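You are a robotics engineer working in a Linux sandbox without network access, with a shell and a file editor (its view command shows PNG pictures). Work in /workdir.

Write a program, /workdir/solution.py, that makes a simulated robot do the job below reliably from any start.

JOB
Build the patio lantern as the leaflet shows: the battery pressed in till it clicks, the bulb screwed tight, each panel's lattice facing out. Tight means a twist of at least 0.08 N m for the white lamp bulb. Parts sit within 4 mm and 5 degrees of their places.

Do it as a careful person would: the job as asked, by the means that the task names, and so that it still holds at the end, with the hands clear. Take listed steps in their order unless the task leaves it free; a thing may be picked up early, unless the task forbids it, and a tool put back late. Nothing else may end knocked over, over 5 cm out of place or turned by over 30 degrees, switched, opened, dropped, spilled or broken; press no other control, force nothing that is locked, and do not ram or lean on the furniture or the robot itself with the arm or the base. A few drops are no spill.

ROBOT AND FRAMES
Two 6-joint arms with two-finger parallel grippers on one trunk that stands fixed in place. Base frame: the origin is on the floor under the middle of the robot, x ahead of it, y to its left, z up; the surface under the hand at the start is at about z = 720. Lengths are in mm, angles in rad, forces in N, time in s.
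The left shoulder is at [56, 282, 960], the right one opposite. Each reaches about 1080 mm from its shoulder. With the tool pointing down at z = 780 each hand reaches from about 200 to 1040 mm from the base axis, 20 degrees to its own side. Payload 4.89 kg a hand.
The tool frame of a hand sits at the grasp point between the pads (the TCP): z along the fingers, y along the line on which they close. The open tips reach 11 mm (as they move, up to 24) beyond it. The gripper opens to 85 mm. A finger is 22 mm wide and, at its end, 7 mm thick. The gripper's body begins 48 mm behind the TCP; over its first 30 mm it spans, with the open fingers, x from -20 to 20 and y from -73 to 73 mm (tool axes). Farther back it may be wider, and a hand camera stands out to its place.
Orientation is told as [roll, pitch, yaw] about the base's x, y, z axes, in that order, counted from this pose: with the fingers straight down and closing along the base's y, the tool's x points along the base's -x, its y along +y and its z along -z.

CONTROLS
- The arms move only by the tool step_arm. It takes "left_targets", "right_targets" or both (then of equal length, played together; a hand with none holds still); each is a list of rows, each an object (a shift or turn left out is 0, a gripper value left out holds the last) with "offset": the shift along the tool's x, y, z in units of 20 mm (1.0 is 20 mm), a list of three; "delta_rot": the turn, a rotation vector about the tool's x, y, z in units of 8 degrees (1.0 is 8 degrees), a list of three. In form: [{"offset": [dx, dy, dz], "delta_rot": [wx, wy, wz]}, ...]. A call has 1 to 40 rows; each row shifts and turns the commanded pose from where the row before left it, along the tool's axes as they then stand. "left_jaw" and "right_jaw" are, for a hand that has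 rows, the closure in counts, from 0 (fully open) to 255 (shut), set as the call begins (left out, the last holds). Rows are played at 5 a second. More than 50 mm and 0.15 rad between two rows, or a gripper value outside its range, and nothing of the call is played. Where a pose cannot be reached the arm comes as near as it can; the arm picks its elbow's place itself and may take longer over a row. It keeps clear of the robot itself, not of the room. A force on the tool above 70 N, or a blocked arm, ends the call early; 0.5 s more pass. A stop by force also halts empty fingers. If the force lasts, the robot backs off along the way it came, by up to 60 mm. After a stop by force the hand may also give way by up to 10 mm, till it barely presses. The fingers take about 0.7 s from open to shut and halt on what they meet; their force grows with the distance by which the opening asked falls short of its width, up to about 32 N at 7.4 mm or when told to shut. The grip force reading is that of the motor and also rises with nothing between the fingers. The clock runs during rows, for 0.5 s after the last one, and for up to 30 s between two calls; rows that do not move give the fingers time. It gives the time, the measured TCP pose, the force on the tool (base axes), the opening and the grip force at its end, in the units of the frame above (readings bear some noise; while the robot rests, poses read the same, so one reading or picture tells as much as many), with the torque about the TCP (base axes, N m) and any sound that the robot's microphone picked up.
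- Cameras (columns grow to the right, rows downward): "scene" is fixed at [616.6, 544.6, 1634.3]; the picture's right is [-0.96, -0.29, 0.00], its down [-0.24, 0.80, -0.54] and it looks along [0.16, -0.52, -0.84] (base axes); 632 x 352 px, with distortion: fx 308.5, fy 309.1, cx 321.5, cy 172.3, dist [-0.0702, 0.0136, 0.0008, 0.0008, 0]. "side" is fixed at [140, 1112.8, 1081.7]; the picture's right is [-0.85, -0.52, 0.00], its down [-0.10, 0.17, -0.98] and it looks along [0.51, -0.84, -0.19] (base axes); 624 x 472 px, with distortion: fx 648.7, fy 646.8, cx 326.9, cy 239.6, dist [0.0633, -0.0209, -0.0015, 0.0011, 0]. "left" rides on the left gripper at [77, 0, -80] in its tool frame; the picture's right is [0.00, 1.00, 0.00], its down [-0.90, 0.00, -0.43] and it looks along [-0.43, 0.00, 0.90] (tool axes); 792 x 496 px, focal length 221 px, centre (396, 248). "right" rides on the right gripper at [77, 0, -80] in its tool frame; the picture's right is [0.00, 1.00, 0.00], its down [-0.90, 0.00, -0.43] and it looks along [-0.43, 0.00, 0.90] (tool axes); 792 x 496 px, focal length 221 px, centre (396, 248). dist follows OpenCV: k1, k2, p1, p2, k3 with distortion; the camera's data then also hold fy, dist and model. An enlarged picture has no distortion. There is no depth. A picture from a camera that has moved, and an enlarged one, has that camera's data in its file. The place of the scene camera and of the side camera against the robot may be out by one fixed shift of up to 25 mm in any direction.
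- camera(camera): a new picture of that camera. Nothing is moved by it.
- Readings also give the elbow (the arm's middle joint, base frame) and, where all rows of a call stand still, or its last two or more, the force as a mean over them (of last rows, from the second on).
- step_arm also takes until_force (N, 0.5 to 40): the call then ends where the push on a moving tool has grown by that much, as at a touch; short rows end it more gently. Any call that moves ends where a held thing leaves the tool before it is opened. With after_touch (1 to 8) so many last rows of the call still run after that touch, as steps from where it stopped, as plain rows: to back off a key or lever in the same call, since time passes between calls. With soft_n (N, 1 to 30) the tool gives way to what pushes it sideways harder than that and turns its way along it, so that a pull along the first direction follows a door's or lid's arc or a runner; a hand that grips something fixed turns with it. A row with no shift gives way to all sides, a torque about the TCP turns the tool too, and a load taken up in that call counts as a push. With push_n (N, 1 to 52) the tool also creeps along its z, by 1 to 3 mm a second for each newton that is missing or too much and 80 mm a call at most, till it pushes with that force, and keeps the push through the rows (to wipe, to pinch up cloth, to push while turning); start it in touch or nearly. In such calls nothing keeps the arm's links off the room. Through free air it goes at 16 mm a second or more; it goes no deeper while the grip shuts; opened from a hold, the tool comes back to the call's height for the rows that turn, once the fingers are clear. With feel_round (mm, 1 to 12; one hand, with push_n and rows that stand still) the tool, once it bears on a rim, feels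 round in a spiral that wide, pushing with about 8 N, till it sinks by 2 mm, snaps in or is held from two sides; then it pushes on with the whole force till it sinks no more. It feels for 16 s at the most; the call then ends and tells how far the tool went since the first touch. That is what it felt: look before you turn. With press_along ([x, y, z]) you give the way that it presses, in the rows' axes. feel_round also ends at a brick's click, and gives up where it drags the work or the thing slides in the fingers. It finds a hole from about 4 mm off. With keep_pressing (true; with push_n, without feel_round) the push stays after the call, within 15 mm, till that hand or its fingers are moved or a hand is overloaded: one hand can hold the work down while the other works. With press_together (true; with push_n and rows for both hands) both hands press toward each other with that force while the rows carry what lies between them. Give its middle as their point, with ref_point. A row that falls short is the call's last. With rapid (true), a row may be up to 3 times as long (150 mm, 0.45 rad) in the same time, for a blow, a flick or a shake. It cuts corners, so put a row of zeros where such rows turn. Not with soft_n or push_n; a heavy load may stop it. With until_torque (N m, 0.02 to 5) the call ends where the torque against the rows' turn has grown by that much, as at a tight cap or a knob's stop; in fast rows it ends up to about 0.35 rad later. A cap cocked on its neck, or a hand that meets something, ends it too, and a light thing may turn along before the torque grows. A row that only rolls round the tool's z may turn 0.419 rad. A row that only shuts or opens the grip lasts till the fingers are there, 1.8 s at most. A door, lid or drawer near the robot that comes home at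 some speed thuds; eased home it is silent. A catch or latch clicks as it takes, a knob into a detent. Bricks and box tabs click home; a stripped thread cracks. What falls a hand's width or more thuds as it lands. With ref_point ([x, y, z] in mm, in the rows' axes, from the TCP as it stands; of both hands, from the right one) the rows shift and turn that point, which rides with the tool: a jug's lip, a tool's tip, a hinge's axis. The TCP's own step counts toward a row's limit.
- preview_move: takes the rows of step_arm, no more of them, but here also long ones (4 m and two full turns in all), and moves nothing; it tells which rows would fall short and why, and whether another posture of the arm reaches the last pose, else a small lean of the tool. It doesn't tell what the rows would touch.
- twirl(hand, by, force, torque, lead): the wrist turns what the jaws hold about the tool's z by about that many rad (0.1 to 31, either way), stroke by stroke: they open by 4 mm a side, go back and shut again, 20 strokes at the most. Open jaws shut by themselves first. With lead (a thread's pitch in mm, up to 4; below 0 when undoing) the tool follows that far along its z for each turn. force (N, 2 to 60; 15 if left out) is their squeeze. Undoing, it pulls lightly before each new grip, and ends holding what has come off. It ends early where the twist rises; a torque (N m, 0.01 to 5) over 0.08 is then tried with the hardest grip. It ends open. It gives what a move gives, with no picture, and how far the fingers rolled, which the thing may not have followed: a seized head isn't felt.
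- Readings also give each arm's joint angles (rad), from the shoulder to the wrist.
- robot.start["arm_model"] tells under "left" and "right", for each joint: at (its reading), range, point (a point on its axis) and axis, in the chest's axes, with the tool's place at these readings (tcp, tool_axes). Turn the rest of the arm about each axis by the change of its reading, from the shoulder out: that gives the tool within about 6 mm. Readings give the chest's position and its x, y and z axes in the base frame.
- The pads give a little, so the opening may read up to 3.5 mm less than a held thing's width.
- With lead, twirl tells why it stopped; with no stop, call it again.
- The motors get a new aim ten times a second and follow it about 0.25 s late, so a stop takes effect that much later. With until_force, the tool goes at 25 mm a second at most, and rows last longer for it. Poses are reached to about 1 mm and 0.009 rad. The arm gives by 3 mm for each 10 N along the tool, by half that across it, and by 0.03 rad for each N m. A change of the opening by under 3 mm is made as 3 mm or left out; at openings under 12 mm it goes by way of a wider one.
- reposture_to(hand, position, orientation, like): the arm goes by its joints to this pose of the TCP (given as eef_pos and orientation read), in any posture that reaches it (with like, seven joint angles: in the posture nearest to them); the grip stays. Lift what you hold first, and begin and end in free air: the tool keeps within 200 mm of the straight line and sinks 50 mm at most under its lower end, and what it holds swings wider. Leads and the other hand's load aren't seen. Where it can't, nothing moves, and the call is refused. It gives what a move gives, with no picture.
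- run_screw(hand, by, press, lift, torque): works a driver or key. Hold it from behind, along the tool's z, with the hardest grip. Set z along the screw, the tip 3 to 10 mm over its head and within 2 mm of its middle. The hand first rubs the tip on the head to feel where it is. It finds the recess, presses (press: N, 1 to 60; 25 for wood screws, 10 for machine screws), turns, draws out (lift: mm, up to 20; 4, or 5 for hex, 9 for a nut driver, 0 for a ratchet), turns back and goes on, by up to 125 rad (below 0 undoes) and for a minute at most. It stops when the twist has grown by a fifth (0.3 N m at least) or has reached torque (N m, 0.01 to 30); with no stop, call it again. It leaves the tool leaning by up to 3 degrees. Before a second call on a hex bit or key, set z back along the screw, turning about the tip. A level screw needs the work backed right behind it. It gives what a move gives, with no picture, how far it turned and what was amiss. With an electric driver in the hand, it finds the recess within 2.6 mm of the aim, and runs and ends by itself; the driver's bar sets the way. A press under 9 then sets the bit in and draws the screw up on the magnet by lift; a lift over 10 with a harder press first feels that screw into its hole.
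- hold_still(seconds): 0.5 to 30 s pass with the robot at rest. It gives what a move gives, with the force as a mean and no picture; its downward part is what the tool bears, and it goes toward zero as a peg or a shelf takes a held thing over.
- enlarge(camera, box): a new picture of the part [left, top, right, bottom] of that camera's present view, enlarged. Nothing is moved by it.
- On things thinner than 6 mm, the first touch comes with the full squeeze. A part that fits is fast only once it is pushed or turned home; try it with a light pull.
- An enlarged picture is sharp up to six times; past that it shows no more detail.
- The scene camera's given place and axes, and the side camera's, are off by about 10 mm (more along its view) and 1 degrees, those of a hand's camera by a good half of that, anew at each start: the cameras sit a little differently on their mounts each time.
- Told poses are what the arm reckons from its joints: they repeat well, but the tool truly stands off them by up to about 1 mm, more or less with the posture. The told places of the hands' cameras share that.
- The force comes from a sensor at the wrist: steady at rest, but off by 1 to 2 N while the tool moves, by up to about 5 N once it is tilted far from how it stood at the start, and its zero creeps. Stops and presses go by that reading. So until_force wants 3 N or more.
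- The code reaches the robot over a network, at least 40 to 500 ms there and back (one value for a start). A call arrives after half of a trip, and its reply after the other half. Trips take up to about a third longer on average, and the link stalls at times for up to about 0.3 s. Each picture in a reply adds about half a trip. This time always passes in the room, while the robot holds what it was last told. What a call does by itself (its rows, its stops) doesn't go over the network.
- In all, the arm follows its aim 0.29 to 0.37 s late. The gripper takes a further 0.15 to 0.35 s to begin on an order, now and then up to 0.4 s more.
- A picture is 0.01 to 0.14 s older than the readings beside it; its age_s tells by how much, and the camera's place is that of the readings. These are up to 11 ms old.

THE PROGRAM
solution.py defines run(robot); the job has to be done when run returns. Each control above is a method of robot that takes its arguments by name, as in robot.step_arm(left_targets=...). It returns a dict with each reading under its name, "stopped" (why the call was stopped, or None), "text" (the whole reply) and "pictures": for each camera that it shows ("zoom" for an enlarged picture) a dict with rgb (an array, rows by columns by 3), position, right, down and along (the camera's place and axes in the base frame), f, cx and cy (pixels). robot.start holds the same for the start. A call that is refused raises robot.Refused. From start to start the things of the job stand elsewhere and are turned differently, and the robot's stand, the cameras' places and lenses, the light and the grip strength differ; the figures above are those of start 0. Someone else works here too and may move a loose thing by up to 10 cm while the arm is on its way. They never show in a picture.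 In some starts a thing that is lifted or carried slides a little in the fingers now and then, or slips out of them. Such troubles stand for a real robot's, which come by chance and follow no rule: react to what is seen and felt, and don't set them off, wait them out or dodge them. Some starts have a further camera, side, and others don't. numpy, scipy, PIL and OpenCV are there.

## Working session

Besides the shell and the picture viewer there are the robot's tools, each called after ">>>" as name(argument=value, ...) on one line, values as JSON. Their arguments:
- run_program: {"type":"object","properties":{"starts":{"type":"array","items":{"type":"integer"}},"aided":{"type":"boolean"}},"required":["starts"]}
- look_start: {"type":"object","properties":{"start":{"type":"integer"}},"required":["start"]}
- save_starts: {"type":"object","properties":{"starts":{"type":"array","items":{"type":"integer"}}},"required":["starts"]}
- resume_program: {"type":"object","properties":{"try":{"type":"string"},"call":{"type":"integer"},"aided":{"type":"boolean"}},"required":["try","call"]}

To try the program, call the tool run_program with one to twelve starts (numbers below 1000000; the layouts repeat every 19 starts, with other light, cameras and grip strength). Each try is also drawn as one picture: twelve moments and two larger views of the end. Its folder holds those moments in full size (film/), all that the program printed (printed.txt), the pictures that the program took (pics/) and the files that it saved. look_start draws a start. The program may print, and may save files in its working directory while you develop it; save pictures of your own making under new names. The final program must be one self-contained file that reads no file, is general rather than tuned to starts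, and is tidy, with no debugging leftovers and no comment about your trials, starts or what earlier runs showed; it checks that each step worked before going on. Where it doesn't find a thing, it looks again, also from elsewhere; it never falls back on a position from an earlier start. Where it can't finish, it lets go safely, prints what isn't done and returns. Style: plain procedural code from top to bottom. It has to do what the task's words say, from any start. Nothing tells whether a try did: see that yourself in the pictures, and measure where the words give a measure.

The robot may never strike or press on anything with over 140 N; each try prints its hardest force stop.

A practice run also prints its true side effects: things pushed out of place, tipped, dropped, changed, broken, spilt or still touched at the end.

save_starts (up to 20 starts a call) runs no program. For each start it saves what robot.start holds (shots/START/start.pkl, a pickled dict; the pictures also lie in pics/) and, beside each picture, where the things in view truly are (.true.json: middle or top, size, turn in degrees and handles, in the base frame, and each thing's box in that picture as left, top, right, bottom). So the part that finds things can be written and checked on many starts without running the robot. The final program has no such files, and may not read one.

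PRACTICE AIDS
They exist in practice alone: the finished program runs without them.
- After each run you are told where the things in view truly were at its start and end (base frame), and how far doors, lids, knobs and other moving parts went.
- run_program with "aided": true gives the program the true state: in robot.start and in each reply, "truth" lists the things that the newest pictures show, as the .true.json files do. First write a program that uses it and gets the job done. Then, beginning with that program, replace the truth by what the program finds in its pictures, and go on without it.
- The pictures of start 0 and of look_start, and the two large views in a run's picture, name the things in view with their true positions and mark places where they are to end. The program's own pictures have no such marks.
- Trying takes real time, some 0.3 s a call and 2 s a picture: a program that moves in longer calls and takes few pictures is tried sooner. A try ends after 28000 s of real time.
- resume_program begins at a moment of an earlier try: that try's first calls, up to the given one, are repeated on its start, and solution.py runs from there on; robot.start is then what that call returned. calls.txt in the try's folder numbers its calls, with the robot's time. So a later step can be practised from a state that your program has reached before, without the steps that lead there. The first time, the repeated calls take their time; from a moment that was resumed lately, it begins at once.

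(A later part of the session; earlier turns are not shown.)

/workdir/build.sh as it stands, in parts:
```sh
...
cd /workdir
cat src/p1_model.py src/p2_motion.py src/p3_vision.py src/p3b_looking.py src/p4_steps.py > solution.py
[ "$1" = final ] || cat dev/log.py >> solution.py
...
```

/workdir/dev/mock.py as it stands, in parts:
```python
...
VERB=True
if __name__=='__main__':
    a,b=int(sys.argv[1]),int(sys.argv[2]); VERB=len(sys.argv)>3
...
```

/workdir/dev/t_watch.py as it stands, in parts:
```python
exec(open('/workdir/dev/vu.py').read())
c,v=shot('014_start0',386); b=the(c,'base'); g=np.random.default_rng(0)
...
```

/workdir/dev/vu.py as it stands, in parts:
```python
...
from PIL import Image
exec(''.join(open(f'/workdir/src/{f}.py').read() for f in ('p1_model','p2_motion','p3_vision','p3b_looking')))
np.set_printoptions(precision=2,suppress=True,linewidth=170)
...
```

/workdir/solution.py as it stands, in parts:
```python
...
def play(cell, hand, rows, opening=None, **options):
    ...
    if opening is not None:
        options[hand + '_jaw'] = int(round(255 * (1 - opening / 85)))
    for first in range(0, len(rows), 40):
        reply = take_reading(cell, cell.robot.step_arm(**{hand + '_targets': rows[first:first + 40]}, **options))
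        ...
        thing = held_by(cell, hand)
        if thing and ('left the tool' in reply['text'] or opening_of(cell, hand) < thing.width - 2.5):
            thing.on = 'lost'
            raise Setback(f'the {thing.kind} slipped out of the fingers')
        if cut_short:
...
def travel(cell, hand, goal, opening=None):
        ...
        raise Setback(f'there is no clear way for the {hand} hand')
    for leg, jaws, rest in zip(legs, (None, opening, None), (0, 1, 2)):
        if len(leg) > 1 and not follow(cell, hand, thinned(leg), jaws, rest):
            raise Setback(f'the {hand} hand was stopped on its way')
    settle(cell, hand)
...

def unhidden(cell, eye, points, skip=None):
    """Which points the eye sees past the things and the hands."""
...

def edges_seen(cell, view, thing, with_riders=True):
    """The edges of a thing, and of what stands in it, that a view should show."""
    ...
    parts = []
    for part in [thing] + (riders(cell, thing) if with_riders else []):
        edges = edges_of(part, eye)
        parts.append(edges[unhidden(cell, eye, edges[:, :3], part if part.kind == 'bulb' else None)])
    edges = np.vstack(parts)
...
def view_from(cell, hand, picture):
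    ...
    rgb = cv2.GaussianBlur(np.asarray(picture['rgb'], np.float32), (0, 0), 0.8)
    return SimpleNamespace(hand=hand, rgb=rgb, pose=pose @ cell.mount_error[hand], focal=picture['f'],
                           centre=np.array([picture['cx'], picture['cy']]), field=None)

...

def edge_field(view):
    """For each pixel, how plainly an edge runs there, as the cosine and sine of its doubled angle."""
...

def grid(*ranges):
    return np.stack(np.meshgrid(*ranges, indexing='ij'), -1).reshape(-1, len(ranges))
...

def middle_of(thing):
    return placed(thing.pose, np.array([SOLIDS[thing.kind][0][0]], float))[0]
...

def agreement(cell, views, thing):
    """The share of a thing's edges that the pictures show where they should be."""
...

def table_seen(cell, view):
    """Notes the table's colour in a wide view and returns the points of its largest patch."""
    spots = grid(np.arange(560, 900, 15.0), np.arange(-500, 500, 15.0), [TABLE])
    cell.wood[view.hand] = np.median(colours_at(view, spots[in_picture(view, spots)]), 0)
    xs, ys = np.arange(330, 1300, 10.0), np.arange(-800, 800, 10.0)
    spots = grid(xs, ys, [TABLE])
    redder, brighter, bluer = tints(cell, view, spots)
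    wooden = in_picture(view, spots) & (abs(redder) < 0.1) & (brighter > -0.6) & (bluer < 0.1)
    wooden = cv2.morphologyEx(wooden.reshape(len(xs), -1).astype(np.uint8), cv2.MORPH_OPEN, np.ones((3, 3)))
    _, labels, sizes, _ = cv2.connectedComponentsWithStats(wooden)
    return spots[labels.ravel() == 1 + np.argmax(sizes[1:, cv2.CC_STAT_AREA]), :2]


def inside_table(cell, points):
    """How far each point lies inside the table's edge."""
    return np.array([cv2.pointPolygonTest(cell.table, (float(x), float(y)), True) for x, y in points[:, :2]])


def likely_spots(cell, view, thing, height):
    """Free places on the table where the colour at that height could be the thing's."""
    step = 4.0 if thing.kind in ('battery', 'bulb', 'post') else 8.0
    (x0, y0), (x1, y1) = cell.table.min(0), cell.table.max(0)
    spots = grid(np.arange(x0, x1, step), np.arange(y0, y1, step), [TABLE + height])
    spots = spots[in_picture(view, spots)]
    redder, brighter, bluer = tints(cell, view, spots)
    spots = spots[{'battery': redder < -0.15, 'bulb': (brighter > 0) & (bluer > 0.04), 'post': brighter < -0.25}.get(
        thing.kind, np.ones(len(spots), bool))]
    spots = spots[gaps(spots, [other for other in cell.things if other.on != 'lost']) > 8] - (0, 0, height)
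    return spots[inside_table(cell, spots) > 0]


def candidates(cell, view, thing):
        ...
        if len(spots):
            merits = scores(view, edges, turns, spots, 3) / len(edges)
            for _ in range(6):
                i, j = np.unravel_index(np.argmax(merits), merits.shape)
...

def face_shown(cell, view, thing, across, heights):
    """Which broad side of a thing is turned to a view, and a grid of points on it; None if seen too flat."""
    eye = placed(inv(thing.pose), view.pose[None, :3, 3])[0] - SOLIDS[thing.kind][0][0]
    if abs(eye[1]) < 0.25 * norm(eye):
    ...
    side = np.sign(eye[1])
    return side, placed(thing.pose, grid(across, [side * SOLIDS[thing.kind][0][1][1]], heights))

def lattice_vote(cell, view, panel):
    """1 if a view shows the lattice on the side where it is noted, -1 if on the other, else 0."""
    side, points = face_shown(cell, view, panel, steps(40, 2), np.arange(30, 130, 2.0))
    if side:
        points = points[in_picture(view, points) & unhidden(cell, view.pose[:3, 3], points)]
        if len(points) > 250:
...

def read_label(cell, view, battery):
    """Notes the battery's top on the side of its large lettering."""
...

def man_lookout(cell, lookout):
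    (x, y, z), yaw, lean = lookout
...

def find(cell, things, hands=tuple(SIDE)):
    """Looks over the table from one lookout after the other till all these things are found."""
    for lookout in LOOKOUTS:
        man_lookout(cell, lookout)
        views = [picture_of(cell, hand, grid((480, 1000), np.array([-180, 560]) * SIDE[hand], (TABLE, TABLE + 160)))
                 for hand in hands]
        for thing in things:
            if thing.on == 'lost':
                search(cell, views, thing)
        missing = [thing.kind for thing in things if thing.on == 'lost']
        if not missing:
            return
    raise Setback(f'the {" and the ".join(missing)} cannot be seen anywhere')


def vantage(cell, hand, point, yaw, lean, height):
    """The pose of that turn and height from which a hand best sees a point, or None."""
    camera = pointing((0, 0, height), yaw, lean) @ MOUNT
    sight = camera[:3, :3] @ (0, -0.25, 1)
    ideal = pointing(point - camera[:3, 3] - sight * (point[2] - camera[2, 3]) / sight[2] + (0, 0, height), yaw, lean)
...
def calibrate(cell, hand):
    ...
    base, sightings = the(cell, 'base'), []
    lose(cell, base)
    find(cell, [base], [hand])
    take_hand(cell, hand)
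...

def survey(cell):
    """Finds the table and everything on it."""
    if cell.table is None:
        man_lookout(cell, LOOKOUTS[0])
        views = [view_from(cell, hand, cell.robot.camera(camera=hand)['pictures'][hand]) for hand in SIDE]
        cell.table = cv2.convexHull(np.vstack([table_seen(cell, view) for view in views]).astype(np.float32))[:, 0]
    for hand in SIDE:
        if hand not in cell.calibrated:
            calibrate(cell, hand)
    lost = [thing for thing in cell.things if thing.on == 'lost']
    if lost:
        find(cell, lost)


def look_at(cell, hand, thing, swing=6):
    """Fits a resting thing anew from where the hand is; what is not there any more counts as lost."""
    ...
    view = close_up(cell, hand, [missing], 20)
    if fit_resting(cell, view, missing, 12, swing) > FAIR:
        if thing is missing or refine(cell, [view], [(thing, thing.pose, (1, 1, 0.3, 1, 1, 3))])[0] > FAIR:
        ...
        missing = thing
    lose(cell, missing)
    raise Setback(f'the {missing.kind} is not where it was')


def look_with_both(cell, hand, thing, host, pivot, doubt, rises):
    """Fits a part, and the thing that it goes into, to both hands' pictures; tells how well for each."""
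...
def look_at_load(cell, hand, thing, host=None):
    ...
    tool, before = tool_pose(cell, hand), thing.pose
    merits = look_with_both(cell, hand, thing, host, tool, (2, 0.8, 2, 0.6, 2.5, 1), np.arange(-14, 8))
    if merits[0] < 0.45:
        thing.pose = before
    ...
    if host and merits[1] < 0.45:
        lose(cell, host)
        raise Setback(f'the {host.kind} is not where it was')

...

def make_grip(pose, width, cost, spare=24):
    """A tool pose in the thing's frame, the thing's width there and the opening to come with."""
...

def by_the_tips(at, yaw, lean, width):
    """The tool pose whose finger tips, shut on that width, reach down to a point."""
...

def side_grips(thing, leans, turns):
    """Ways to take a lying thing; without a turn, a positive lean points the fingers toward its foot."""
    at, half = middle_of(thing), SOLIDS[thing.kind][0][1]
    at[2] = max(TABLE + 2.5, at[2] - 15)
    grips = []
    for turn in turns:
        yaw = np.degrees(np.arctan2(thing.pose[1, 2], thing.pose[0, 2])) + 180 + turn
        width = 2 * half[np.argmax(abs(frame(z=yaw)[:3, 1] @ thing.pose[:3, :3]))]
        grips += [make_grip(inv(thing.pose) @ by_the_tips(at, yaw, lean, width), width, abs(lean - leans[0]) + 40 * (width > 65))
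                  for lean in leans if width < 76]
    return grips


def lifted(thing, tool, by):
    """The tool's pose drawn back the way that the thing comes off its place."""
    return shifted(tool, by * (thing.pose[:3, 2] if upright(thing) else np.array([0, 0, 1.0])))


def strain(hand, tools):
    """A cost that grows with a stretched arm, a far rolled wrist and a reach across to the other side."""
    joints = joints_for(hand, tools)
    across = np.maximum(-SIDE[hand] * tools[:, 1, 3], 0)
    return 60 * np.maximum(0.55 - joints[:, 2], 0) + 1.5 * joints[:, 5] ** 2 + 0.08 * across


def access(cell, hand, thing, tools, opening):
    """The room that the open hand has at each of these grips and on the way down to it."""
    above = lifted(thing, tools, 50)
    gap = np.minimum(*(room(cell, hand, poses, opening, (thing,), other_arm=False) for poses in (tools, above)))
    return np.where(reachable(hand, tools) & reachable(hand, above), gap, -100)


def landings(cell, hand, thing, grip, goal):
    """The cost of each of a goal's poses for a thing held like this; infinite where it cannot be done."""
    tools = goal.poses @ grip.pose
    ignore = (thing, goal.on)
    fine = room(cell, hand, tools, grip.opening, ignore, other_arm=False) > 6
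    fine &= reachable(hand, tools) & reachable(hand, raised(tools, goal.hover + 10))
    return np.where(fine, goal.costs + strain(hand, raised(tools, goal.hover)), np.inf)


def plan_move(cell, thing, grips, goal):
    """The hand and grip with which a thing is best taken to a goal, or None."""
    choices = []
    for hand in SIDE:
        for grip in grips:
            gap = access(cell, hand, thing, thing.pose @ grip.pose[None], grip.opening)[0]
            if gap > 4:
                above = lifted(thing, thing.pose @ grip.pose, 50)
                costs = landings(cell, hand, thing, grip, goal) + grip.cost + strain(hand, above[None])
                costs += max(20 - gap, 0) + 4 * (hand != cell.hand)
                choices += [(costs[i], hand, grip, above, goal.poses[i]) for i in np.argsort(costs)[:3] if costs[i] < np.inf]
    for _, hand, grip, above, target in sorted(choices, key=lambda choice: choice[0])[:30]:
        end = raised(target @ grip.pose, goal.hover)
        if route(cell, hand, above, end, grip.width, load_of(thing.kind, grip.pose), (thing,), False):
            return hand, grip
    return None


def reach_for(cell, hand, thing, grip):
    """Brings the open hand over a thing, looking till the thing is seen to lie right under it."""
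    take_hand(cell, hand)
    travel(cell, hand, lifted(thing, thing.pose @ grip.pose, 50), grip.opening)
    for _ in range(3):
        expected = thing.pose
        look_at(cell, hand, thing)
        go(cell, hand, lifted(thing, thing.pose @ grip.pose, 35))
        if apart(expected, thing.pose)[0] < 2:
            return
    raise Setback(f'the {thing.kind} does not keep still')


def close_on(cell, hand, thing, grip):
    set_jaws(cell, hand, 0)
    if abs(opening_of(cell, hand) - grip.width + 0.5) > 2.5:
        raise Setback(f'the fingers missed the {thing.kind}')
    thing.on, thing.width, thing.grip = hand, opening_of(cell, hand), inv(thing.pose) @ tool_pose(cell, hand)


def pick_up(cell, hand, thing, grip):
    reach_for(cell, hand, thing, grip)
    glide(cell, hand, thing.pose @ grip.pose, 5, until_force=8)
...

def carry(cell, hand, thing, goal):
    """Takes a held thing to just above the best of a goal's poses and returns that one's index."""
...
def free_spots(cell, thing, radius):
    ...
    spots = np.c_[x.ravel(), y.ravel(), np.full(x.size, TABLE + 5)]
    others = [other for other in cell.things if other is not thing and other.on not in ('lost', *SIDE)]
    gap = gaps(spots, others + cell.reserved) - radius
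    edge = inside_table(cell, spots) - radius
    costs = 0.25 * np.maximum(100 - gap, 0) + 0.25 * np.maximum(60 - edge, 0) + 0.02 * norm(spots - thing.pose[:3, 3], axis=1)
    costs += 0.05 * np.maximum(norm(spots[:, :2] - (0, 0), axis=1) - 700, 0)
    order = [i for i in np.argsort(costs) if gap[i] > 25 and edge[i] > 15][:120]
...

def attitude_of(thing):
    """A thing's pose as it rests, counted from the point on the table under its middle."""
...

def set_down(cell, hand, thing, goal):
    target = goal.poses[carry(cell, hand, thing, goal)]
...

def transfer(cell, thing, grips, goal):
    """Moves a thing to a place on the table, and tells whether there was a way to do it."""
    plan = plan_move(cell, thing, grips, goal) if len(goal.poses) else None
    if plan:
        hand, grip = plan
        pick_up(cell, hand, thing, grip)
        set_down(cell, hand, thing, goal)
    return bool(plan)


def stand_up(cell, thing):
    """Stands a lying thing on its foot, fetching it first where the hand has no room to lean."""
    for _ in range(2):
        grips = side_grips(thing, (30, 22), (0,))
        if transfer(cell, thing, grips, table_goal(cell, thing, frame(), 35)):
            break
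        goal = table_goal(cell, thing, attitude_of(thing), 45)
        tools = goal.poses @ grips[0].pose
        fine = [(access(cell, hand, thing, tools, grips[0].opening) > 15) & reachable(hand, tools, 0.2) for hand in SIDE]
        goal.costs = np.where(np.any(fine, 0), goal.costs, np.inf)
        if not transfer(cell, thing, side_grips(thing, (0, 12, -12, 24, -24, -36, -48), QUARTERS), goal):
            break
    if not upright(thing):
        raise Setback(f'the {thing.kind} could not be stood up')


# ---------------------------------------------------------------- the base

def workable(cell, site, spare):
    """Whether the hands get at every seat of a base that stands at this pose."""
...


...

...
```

View /workdir/tmp/m.png

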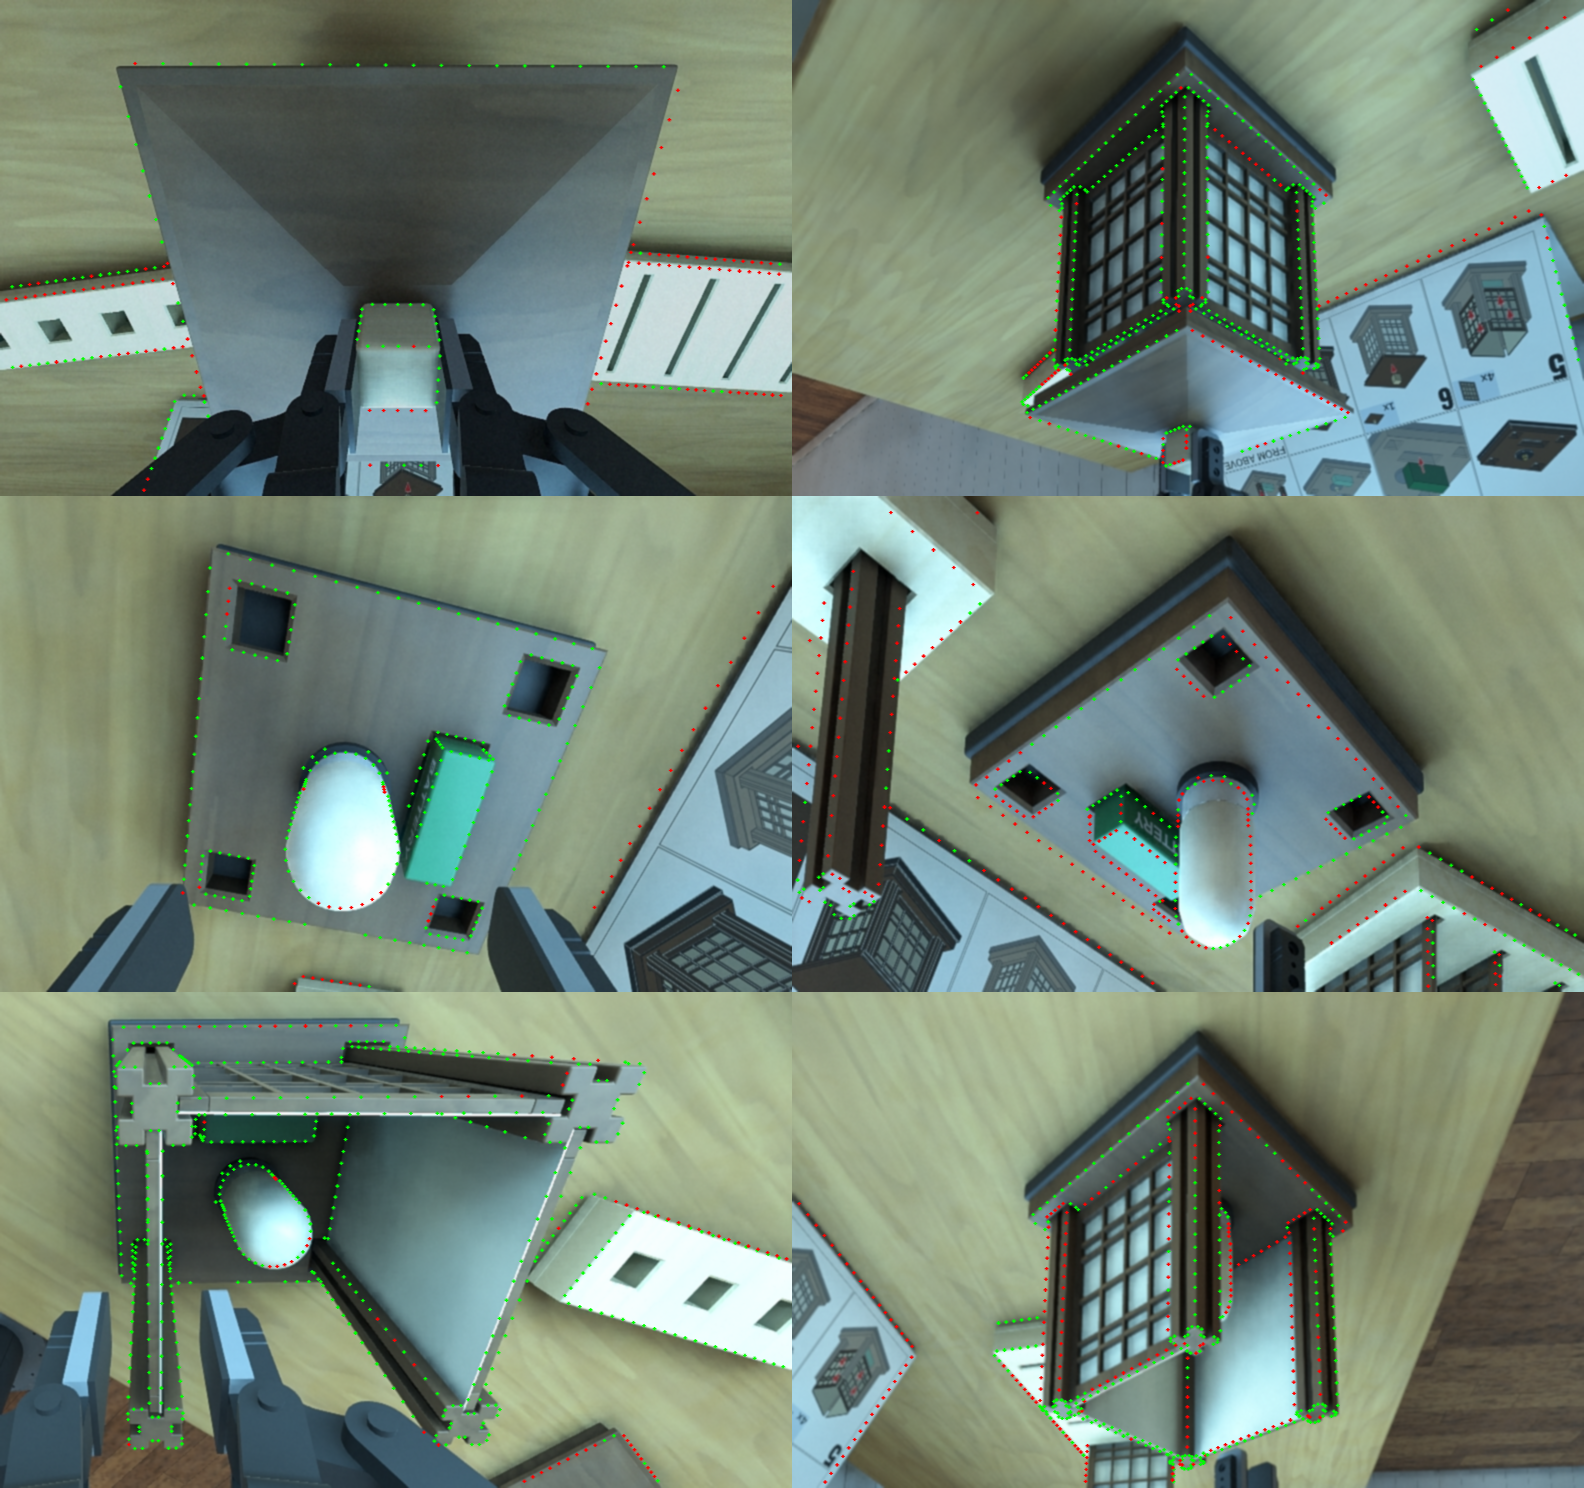

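```bash
cd /workdir && python3 - <<'E'
exec(open('/workdir/dev/sub.py').read())
cut('p3_vision','def nudge(','def match_edges','''def best_move(cell, views, thing, pivot, turns, shifts, blur=1.3):
    """Of some turns and shifts, given in the pivot's frame, the one that brings a thing best onto the pictures."""
    turns, shifts = [pivot @ turn @ inv(pivot) for turn in turns], shifts @ pivot[:3, :3].T
    total = sum(scores(view, edges_seen(cell, view, thing), turns, shifts, blur) for view in views)
    i, j = np.unravel_index(np.argmax(total - 0.1 * norm(shifts, axis=1)), total.shape)
    return shifted(turns[i], shifts[j])


def nudge(cell, views, thing, *search):
    relocate(cell, thing, best_move(cell, views, thing, *search) @ thing.pose)


''')
sub('p3b_looking',"""        nudge(cell, views[:1], host, frame(host.pose[:3, 3]), [frame()], grid(steps(3, 1), steps(3, 1), [0]))
""","""        nudge(cell, views[:1], host, frame(), [frame()], grid(steps(4, 1), steps(4, 1), [0]))
        views[1].pose = inv(best_move(cell, views[1:], host, views[1].pose, [frame()], grid(steps(5, 1), steps(5, 1), [0]))) @ views[1].pose
""")
E
cat > dev/t_pairs.py <<'E'
# replays the two-camera looks of runs offline
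exec(open('/workdir/dev/vu.py').read()); exec(open('/workdir/src/p4_steps.py').read())
import re
HALF={'base':23.5,'battery':18,'bulb':37,'post':78,'panel':69.5,'roof':28}
def err(t,T):
    m=(t.pose@[0,0,HALF[t.kind],1])[:3]; return m-min((np.array(x['centre'],float) for x in T[NAMES[t.kind]]),key=lambda c:norm(c-m))
def pairs(run):
    seen=set()
    for l in open(f'/workdir/runs/{run}/trace.txt'):
        m=re.match(r'\s+fit \[(\d+), (\d+)\] (\w+)',l)
        if m and m[3]!='base' and m[1] not in seen: seen.add(m[1]); yield int(m[1]),int(m[2]),m[3]
def replay(run,a,b,kind):
    global close_up
    c,v=shot(run,a); _,w=shot(run,b); vs={v.hand:v,w.hand:w}; close_up=lambda c,h,*x: vs[h]
    t=held_by(c,v.hand); base=the(c,'base'); mode='held'
    if t:
        host=base if norm(t.pose[:2,3]-base.pose[:2,3])<100 else None
        r=look_with_both(c,v.hand,t,host,tool_pose(c,v.hand),*HELD)
    else:
        mode='seat'; t=min((t for t in c.things if t.kind==kind and t.on is None),key=lambda t:norm(t.pose[:2,3]-base.pose[:2,3])); host=base
        r=look_with_both(c,v.hand,t,base,t.pose,*SEATED)
    e=err(t,w.truth)-(err(base,w.truth) if host else 0)
    return mode,r,t.pose[:3,:3].T@e if kind=='panel' else e,c,v,w,t
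HELD=((2, 0.8, 2, 0.6, 2.5, 1), np.arange(-14, 8)); SEATED=((0.5, 0.5, 2, 0.5, 0.5, 1), np.arange(-2, 16))
if __name__=='__main__':
    R={}
    for run in sys.argv[1:]:
        for a,b,kind in pairs(run):
            try: mode,r,e,*_=replay(run,a,b,kind)
            except FileNotFoundError: continue
            R.setdefault((kind,mode,len(r)),[]).append(np.r_[r[0],r[-1],e])
            if min(r)<.6 or abs(e).max()>2.4: print(run,a,kind,mode,np.array(r),e)
    for k,v in sorted(R.items()):
        v=np.array(v); print(k,len(v),'min',v[:,:2].min(0),'mean',v.mean(0),'sd',v[:,2:].std(0))
E
time python3 dev/t_pairs.py 015_start7 015_start3 015_start9 015_start11
```

```text
015_start3 158 bulb held [0.98] [-0.48  2.44  1.28]
015_start3 416 roof held [0.82 0.95] [ 1.97  3.18 -3.32]
015_start3 419 roof held [0.91 0.62] [ 7.81  7.74 -0.55]
015_start3 422 roof held [0.73 0.5 ] [10.44  9.55 -2.83]
015_start3 425 roof held [0.74 0.5 ] [18.25 14.75  2.04]
015_start3 430 roof held [0.9  0.51] [20.12 18.79 -5.69]
015_start3 444 roof held [0.79 0.94] [ 3.06  0.72 -1.81]
015_start3 447 roof held [0.88 0.67] [12.04  1.08 -1.25]
015_start3 450 roof held [0.71 0.5 ] [13.4   7.23 -2.25]
015_start3 453 roof held [0.96 0.55] [19.92 12.18 -1.71]
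015_start3 459 roof held [0.72 0.51] [22.75  9.97  3.41]
015_start3 473 roof held [0.84 0.94] [ 2.11  3.18 -2.8 ]
015_start3 476 roof held [0.7  0.62] [4.1  5.51 4.67]
015_start3 479 roof held [0.72 0.52] [10.52  9.   -2.26]
015_start3 482 roof held [0.89 0.5 ] [19.58 12.24 -0.8 ]
015_start3 487 roof held [0.85 0.55] [20.04 17.49 -6.17]
015_start9 395 panel seat [0.99 0.92] [-2.69 -0.03  0.46]
015_start9 476 panel seat [0.98 0.93] [-4.34 -0.09 -0.03]
015_start9 528 roof held [0.87 0.97] [ 3.72  3.46 -0.76]
015_start9 531 roof held [0.86 0.7 ] [ 9.46  6.71 -0.39]
015_start9 534 roof held [0.87 0.67] [12.89  9.45 -0.07]
015_start9 542 roof held [0.82 0.54] [15.09 13.11 -1.11]
015_start9 545 roof held [0.92 0.5 ] [21.28 15.99 -0.36]
015_start9 548 roof held [0.79 0.58] [23.71 19.72 -1.03]
015_start9 551 roof held [0.92 0.53] [28.43 22.11 -0.76]
015_start9 554 roof held [0.88 0.54] [29.62 22.77 -0.77]
015_start9 569 roof held [0.87 0.95] [ 2.74  3.17 -1.32]
015_start9 572 roof held [0.9  0.61] [ 7.59  5.22 -0.85]
015_start9 575 roof held [0.91 0.71] [10.76  8.98 -1.3 ]
015_start9 578 roof held [0.78 0.7 ] [15.55 11.1  -0.96]
015_start9 584 roof held [0.78 0.5 ] [19.21 15.59 -1.2 ]
015_start9 587 roof held [0.9  0.56] [23.36 15.82 -0.73]
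015_start9 604 roof held [0.8  0.83] [ 7.62  5.78 -1.92]
015_start9 607 roof held [0.88 0.77] [ 8.67  7.63 -1.47]
015_start9 610 roof held [0.77 0.7 ] [14.39  8.58 -1.5 ]
015_start9 616 roof held [0.87 0.66] [14.04 10.73 -1.36]
015_start9 619 roof held [0.87 0.68] [18.78 12.61 -1.14]
015_start9 622 roof held [0.92 0.52] [22.85 16.77 -1.71]
015_start11 182 post held [0.95 0.96] [ 0.97 -0.77 -3.07]
015_start11 286 panel seat [1.   0.92] [-3.18  0.81 -0.05]
015_start11 352 roof held [0.83 0.99] [ 2.63  3.07 -1.5 ]
015_start11 355 roof held [0.95 0.68] [ 4.73  8.14 -2.9 ]
015_start11 358 roof held [0.9  0.75] [ 8.42  9.71 -2.55]
015_start11 361 roof held [0.73 0.59] [13.16 12.15 -1.88]
015_start11 368 roof held [0.93 0.56] [16.24 18.58 -2.27]
015_start11 371 roof held [0.74 0.61] [19.73 14.96  3.8 ]
015_start11 374 roof held [0.69 0.54] [22.4  20.55 -1.16]
015_start11 377 roof held [0.91 0.56] [25.56 24.53 -1.85]
015_start11 380 roof held [0.9 0.5] [29.44 26.77 -0.78]
015_start11 398 roof held [0.83 0.99] [ 2.68  4.3  -1.18]
015_start11 401 roof held [0.75 0.74] [ 6.55  6.43 -5.76]
015_start11 404 roof held [0.89 0.75] [ 8.53 10.5  -1.97]
015_start11 410 roof held [0.78 0.55] [13.78 14.45 -1.42]
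015_start11 413 roof held [0.99 0.6 ] [15.59 17.15 -1.52]
015_start11 416 roof held [0.92 0.57] [20.04 17.2  -0.93]
015_start11 419 roof held [0.79 0.57] [24.1  21.25 -0.71]
015_start11 422 roof held [0.87 0.54] [26.61 25.43 -1.81]
015_start11 429 roof held [0.8  0.56] [28.79 24.23 -5.42]
015_start11 432 roof held [0.84 0.47] [35.79 31.03 -0.87]
015_start11 435 roof held [0.89 0.49] [39.22 31.52 -0.85]
015_start11 455 roof held [0.86 0.99] [ 2.23  3.26 -1.29]
015_start11 458 roof held [0.8  0.76] [ 6.43  6.25 -5.49]
015_start11 461 roof held [0.89 0.73] [ 8.59 10.15 -1.33]
('battery', 'held', 1) 4 min [1. 1.] mean [ 1.    1.   -0.53  0.43 -0.2 ] sd [0.2  0.94 0.38]
('battery', 'held', 2) 8 min [0.92 0.94] mean [ 0.95  0.97  0.11 -0.02 -0.75] sd [0.27 0.29 0.24]
('battery', 'seat', 2) 4 min [0.87 0.95] mean [ 0.95  0.98  0.3  -0.13 -0.85] sd [0.36 0.18 0.18]
('bulb', 'held', 1) 5 min [0.88 0.88] mean [ 0.92  0.92 -0.11  1.    1.15] sd [0.76 1.06 0.85]
('bulb', 'held', 2) 10 min [0.89 0.89] mean [ 0.93  0.95  0.07 -0.04  0.32] sd [0.41 0.41 0.47]
('bulb', 'seat', 2) 4 min [0.88 0.93] mean [ 0.92  0.96  0.09 -0.3   0.89] sd [0.4  0.38 0.24]
('panel', 'held', 2) 34 min [0.85 0.88] mean [ 0.93  0.92  0.16  0.07 -0.17] sd [0.74 0.64 0.6 ]
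('panel', 'seat', 2) 15 min [0.9 0.9] mean [ 0.99  0.93 -0.19  0.1   0.04] sd [2.06 0.42 0.48]
('post', 'held', 2) 26 min [0.87 0.89] mean [ 0.94  0.92  0.5  -0.16 -0.94] sd [0.72 0.67 0.83]
('post', 'seat', 2) 12 min [0.94 0.89] mean [ 0.97  0.94  0.2  -0.2  -0.82] sd [0.85 0.71 0.41]
('roof', 'held', 1) 2 min [0.87 0.87] mean [ 0.91  0.91  0.35  0.38 -1.72] sd [0.24 0.09 0.11]
('roof', 'held', 2) 71 min [0.69 0.47] mean [ 0.86  0.71 12.46 10.38 -1.44] sd [9.91 8.22 1.75]
real	1m1.691s
user	0m59.478s
sys	0m1.345s
```

```bash
cd /workdir && python3 - <<'E'
exec(open('/workdir/dev/vu.py').read())
import re
ims=[np.array(Image.open(f).convert('RGB')) for f in ('start0/pics/000_side.png','shots/11/pics/000_side.png')]
for r in ('015_start3','015_start9','015_start11','015_start7'):
    n=[int(m[2]) for l in open(f'runs/{r}/trace.txt') if (m:=re.match(r'\s+fit \[(\d+), (\d+)\] battery',l))][-1]
    ims.append(np.clip(shot(r,n)[1].rgb,0,255).astype(np.uint8))
show(ims,3,.66)
E
```

```text
(no output)
```

View /workdir/tmp/m.png

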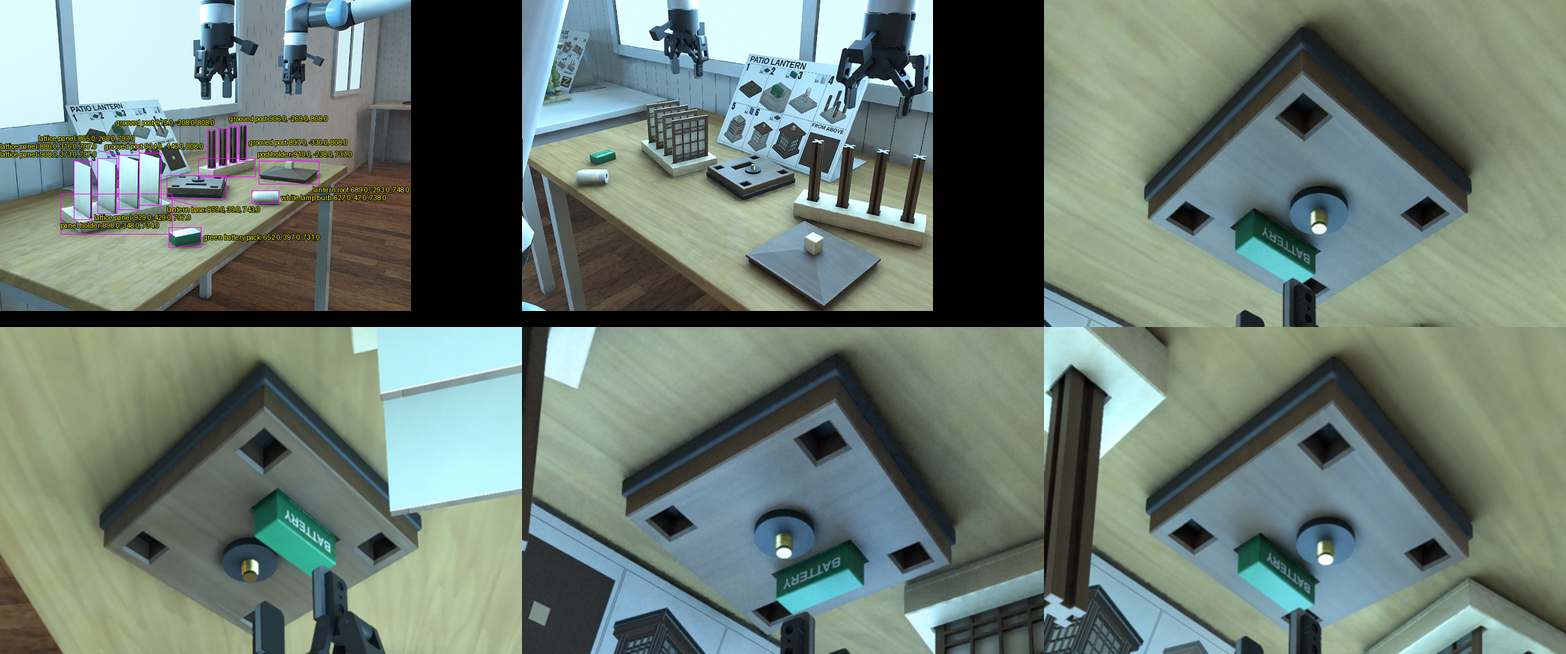

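```bash
cd /workdir && cp -r src tmp/src_015 && python3 - <<'E'
exec(open('/workdir/dev/sub.py').read())
# ---------- model
sub('p1_model','''def upright(thing):
    return thing.pose[2, 2] > 0.9
''','''def besides(cell, thing):
    """All else that rests on the table."""
    return [other for other in cell.things if other is not thing and other.on not in SIDE.keys() | {'lost'}]


def free_seats(cell, thing, host, seats):
    taken = [other.pose for other in besides(cell, thing) if other.kind == thing.kind]
    return [seat for seat in seats if all(apart(host.pose @ seat, pose)[0] > 15 for pose in taken)]


def upright(thing):
    return thing.pose[2, 2] > 0.9


def centre_of(kind):
    return np.array(SOLIDS[kind][0][0], float)


def middle_of(thing):
    return placed(thing.pose, centre_of(thing.kind)[None])[0]


def upended(thing):
    """A thing's pose with top and foot changed round."""
    return thing.pose @ frame(2 * centre_of(thing.kind), y=180)


def squared(pose, own, wanted):
    """A pose turned the shortest way that makes one direction run along another."""
    axis = np.cross(own, wanted)
    turn = axis / max(norm(axis), 1e-9) * np.arctan2(norm(axis), own @ wanted)
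    return frame(pose[:3, 3]) @ screw(np.r_[0, 0, 0, turn]) @ frame(-pose[:3, 3]) @ pose


def nearest_axis(thing, direction):
    """Of a thing's six axis directions, the one nearest to a direction."""
    axes = np.vstack([thing.pose[:3, :3].T, -thing.pose[:3, :3].T])
    return axes[np.argmax(axes @ direction)]


def attitude_of(thing):
    """A thing's pose when laid flat on its lowest side, counted from the point on the ground under its middle."""
    pose = squared(thing.pose, nearest_axis(thing, UP), UP)
    middle = placed(pose, centre_of(thing.kind)[None])[0]
    return shifted(pose, (-middle[0], -middle[1], -placed(pose, outline(thing.kind))[:, 2].min()))


def gaps(points, things):
    """Each point's distance from the nearest of these things."""
    nearest = np.full(points.shape[:-1], 1000.0)
    for thing in things:
        local = (points - thing.pose[:3, 3]) @ thing.pose[:3, :3]
        for middle, half in SOLIDS[thing.kind]:
            nearest = np.minimum(nearest, norm(np.maximum(abs(local - middle) - half, 0), axis=-1))
    return nearest


def free_run(solids, starts, ends):
    """How much of each straight way, as a share, is covered before it runs into a box; a solid is a pose and boxes."""
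    share = np.ones(len(starts))
    for pose, boxes in solids:
        start, way = (starts - pose[:3, 3]) @ pose[:3, :3], (ends - starts) @ pose[:3, :3] + 1e-9
        for middle, half in boxes:
            a, b = [(middle - start + side * (np.array(half) - 0.3)) / way for side in (-1, 1)]
            entry = np.maximum(np.minimum(a, b).max(1), 0)
            share = np.where(entry < np.maximum(a, b).min(1), np.minimum(share, entry), share)
    return share


def inside_table(cell, points):
    """How far each point lies inside the table's edge."""
    return -(points[..., :2] @ cell.table[:, :2].T + cell.table[:, 2]).max(-1)


def heights(cell, spots, things):
    """The height of the topmost surface at each spot."""
    floor = np.c_[spots[:, :2], np.zeros(len(spots))]
    tops = 1500 * (1 - free_run([(thing.pose, SOLIDS[thing.kind]) for thing in things], floor + 1500 * UP, floor))
    return np.maximum(tops, TABLE * (inside_table(cell, spots) > 0))
''',"TABLE = 720.0\n","TABLE = 720.0\nUP = np.array([0, 0, 1.0])\n",
"from scipy.spatial.transform import Rotation","from scipy.spatial import ConvexHull\nfrom scipy.spatial.transform import Rotation",
"on=on, number=len(cell.things))","on=on, number=len(cell.things), tries=0, fast=kind not in ('battery', 'bulb'))",
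"other.on not in SIDE.keys() | {'lost'}]","other.on not in ('lost', *SIDE)]")
s=open('src/p1_model.py').read(); i=s.rindex('def gaps(points'); j=s.index('def between_arms'); open('src/p1_model.py','w').write(s[:i]+s[j:])
cut('p1_model','def finger_balls','def arm_balls','''def finger_balls(opening):
    tip, half = tip_reach(opening), opening / 2
    links = [(x, half + 3.5, tip - 3.5, 3.5) for x in (-7.5, 7.5)] + [(x, half + 5, tip - 15, 7) for x in (-5, 5)]
    links += [(0, half + 7, tip - 32, 13), (0, 0.6 * half + 26, tip - 68, 22)]
    return np.array([(x, side * y, z, radius) for x, y, z, radius in links for side in (1, -1)])


''')
sub('p1_model',"the first four are the fingers","the first ten are the fingers",
"if thing.on not in (hand, 'lost') and not any","if thing.on != hand and not any",
"""    gap = np.minimum(gap, (middles[:, 4:, 2] - radii[4:]).min(1) - TABLE)
""","""    above = middles[..., 2] - radii - TABLE
    above[:, :10] *= 20  # the fingers may come much closer to the table than the rest
    gap = np.minimum(gap, np.maximum(above, -inside_table(cell, middles) - radii).min(1))
""")
# ---------- motion
sub('p2_motion',"""        if thing and ('left the tool' in reply['text'] or opening_of(cell, hand) < thing.width - 2.5):
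            thing.on = 'lost'
""","""        if thing and opening_of(cell, hand) < thing.width - 2.5:
            thing.on = 'lost'
            relocate(cell, thing, raised(thing.pose, TABLE - placed(thing.pose, outline(thing.kind))[:, 2].min()))
""","""    for leg, jaws, rest in zip(legs, (None, opening, None), (0, 1, 2)):
        if len(leg) > 1 and not follow(cell, hand, thinned(leg), jaws, rest):
""","""    for leg, options in zip(legs, ({}, {'opening': opening, 'rest': 1}, {'rest': 2, 'until_force': 15})):
        if len(leg) > 1 and not follow(cell, hand, thinned(leg), **options):
""")
# ---------- vision
cut('p3_vision','def unhidden','def edges_seen','''def unhidden(cell, view, points, skip=None):
    """Which points a view shows past the things and the hands."""
    solids = [(thing.pose, SOLIDS[thing.kind]) for thing in cell.things if thing.on != 'lost' and thing is not skip]
    return free_run(solids + view.hands, points, view.pose[:3, 3]) == 1


''')
sub('p3_vision',"unhidden(cell, eye, edges","unhidden(cell, view, edges",
"def edges_seen(cell, view, thing, with_riders=True):","def edges_seen(cell, view, thing):","(riders(cell, thing) if with_riders else [])","riders(cell, thing)",
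"""    return SimpleNamespace(hand=hand, rgb=rgb, pose=pose @ cell.mount_error[hand], focal=picture['f'],
                           centre=np.array([picture['cx'], picture['cy']]), field=None)""",
"""    hands = [(tool_pose(cell, either), hand_boxes(opening_of(cell, either))) for either in SIDE]
    return SimpleNamespace(hand=hand, hands=hands, rgb=rgb, pose=pose @ cell.mount_error[hand], focal=picture['f'],
                           centre=np.array([picture['cx'], picture['cy']]), fields={})""")
cut('p3_vision','def edge_field','def grid(','''def edge_field(view, blur):
    """For each pixel, how plainly an edge runs within so many pixels, as the cosine and sine of its doubled angle."""
    if blur not in view.fields:
        light = view.rgb.mean(2, keepdims=True) + 25
        gx, gy = [cv2.Sobel(view.rgb, cv2.CV_32F, *order, scale=1 / 8) / light for order in ((1, 0), (0, 1))]
        doubled = np.dstack([(gy * gy - gx * gx).sum(2), -2 * (gx * gy).sum(2)])
        doubled /= norm(doubled, axis=2, keepdims=True) + 0.05 ** 2
        field = max(1.5, blur) * (cv2.GaussianBlur(doubled, (0, 0), blur) - 0.7 * cv2.GaussianBlur(doubled, (0, 0), 2.5 * blur))
        view.fields[blur] = field / np.hypot(1, norm(field, axis=2, keepdims=True))
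    return view.fields[blur]


# ---------------------------------------------------------------- fitting things to pictures

def scores(view, edges, poses, blur):
    """How well edges lie on the picture's when carried by each of these poses; blur is in mm."""
    total = np.zeros(len(poses), np.float32)
    if len(edges):
        depth = norm(placed(poses[::len(poses) // 50 + 1], edges[:, :3]).mean((0, 1)) - view.pose[:3, 3])
        field = edge_field(view, max(1.0, round(2 * blur * view.focal / depth) / 2))
        points, directions = np.float32(np.c_[edges[:, :3], np.ones(len(edges))].T), np.float32(edges[:, 3:].T)
        for first in range(0, len(poses), 1000):
            rows = np.float32(np.swapaxes(inv(view.pose)[:3] @ poses[first:first + 1000], 0, 1))
            (x, y, z), (dx, dy, dz) = rows @ points, rows[..., :3] @ directions
            x, y = x / z, y / z
            dx, dy = dx - x * dz, dy - y * dz
            u, v = [float(view.focal) * value + (float(centre) - 0.5) for value, centre in zip((x, y), view.centre)]
            found = cv2.remap(field, u, v, cv2.INTER_LINEAR)
            along = (found[..., 0] * (dx * dx - dy * dy) + found[..., 1] * 2 * dx * dy) / (dx * dx + dy * dy + 1e-6)
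            total[first:first + 1000] = along.sum(1)
    return total


def combined(turns, shifts):
    """Each of some poses followed by each of some shifts."""
    return shifted(np.repeat(turns, len(shifts), 0), np.tile(shifts, (len(turns), 1)))


''')
cut('p3_vision','def middle_of','def nudge','''def best_move(cell, views, thing, pivot, turns, shifts, blur=1.3):
    """Of some turns about a pivot and some shifts, the pair that brings a thing best onto the pictures."""
    moves = combined(pivot @ np.array(turns) @ inv(pivot), shifts)
    total = sum(scores(view, edges_seen(cell, view, thing), moves, blur) for view in views)
    return moves[np.argmax(total - 0.1 * np.tile(norm(shifts, axis=1), len(turns)))]


''')
cut('p3_vision','def agreement',None,'''def edges_met(cell, views, thing):
    """How many of a thing's edge points the pictures show where they should be, and out of how many."""
    hits = count = 0
    for view in views:
        edges = edges_seen(cell, view, thing)
        if len(edges):
            _, miss, scale = match_edges(view, edges, 0.8)
            hits, count = hits + np.sum(abs(miss) < 0.4 + 0.8 * scale), count + len(edges)
    return hits, count


def agreement(cell, views, thing):
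    hits, count = edges_met(cell, views, thing)
    return hits / max(count, 25)
''')
# ---------- looking
cut('p3b_looking','def table_seen','def likely_spots','''def table_seen(cell, view):
    """Notes the table's colour in a wide view and returns the points of its largest patch."""
    spots = grid(np.arange(560, 900, 15.0), np.arange(-500, 500, 15.0), [TABLE])
    cell.wood[view.hand] = np.median(colours_at(view, spots[in_picture(view, spots)]), 0)
    xs, ys = np.arange(330, 1300, 3.0), np.arange(-800, 800, 3.0)
    spots = grid(xs, ys, [TABLE])
    redder, brighter, bluer = tints(cell, view, spots)
    wooden = in_picture(view, spots) & (abs(redder) < 0.1) & (brighter > -0.6) & (bluer < 0.1)
    wooden = cv2.morphologyEx(wooden.reshape(len(xs), -1).astype(np.uint8), cv2.MORPH_OPEN, np.ones((11, 11)))
    _, labels, sizes, _ = cv2.connectedComponentsWithStats(wooden)
    return spots[labels.ravel() == 1 + np.argmax(sizes[1:, cv2.CC_STAT_AREA]), :2]


def map_table(cell):
    """Notes the table's outline as the lines that bound it."""
    man_lookout(cell, LOOKOUTS[0])
    views = [view_from(cell, hand, cell.robot.camera(camera=hand)['pictures'][hand]) for hand in SIDE]
    corners = cv2.convexHull(np.float32(np.vstack([table_seen(cell, view) for view in views])))
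    cell.table = ConvexHull(cv2.approxPolyDP(corners, 3, True)[:, 0]).equations


''')
sub('p3b_looking',"""    (x0, y0), (x1, y1) = cell.table.min(0), cell.table.max(0)
    spots = grid(np.arange(x0, x1, step), np.arange(y0, y1, step), [TABLE + height])
    spots = spots[in_picture(view, spots)]
""","""    spots = grid(np.arange(330, 1300, step), np.arange(-800, 800, step), [TABLE + height])
    spots = spots[in_picture(view, spots) & (inside_table(cell, spots) > 0)]
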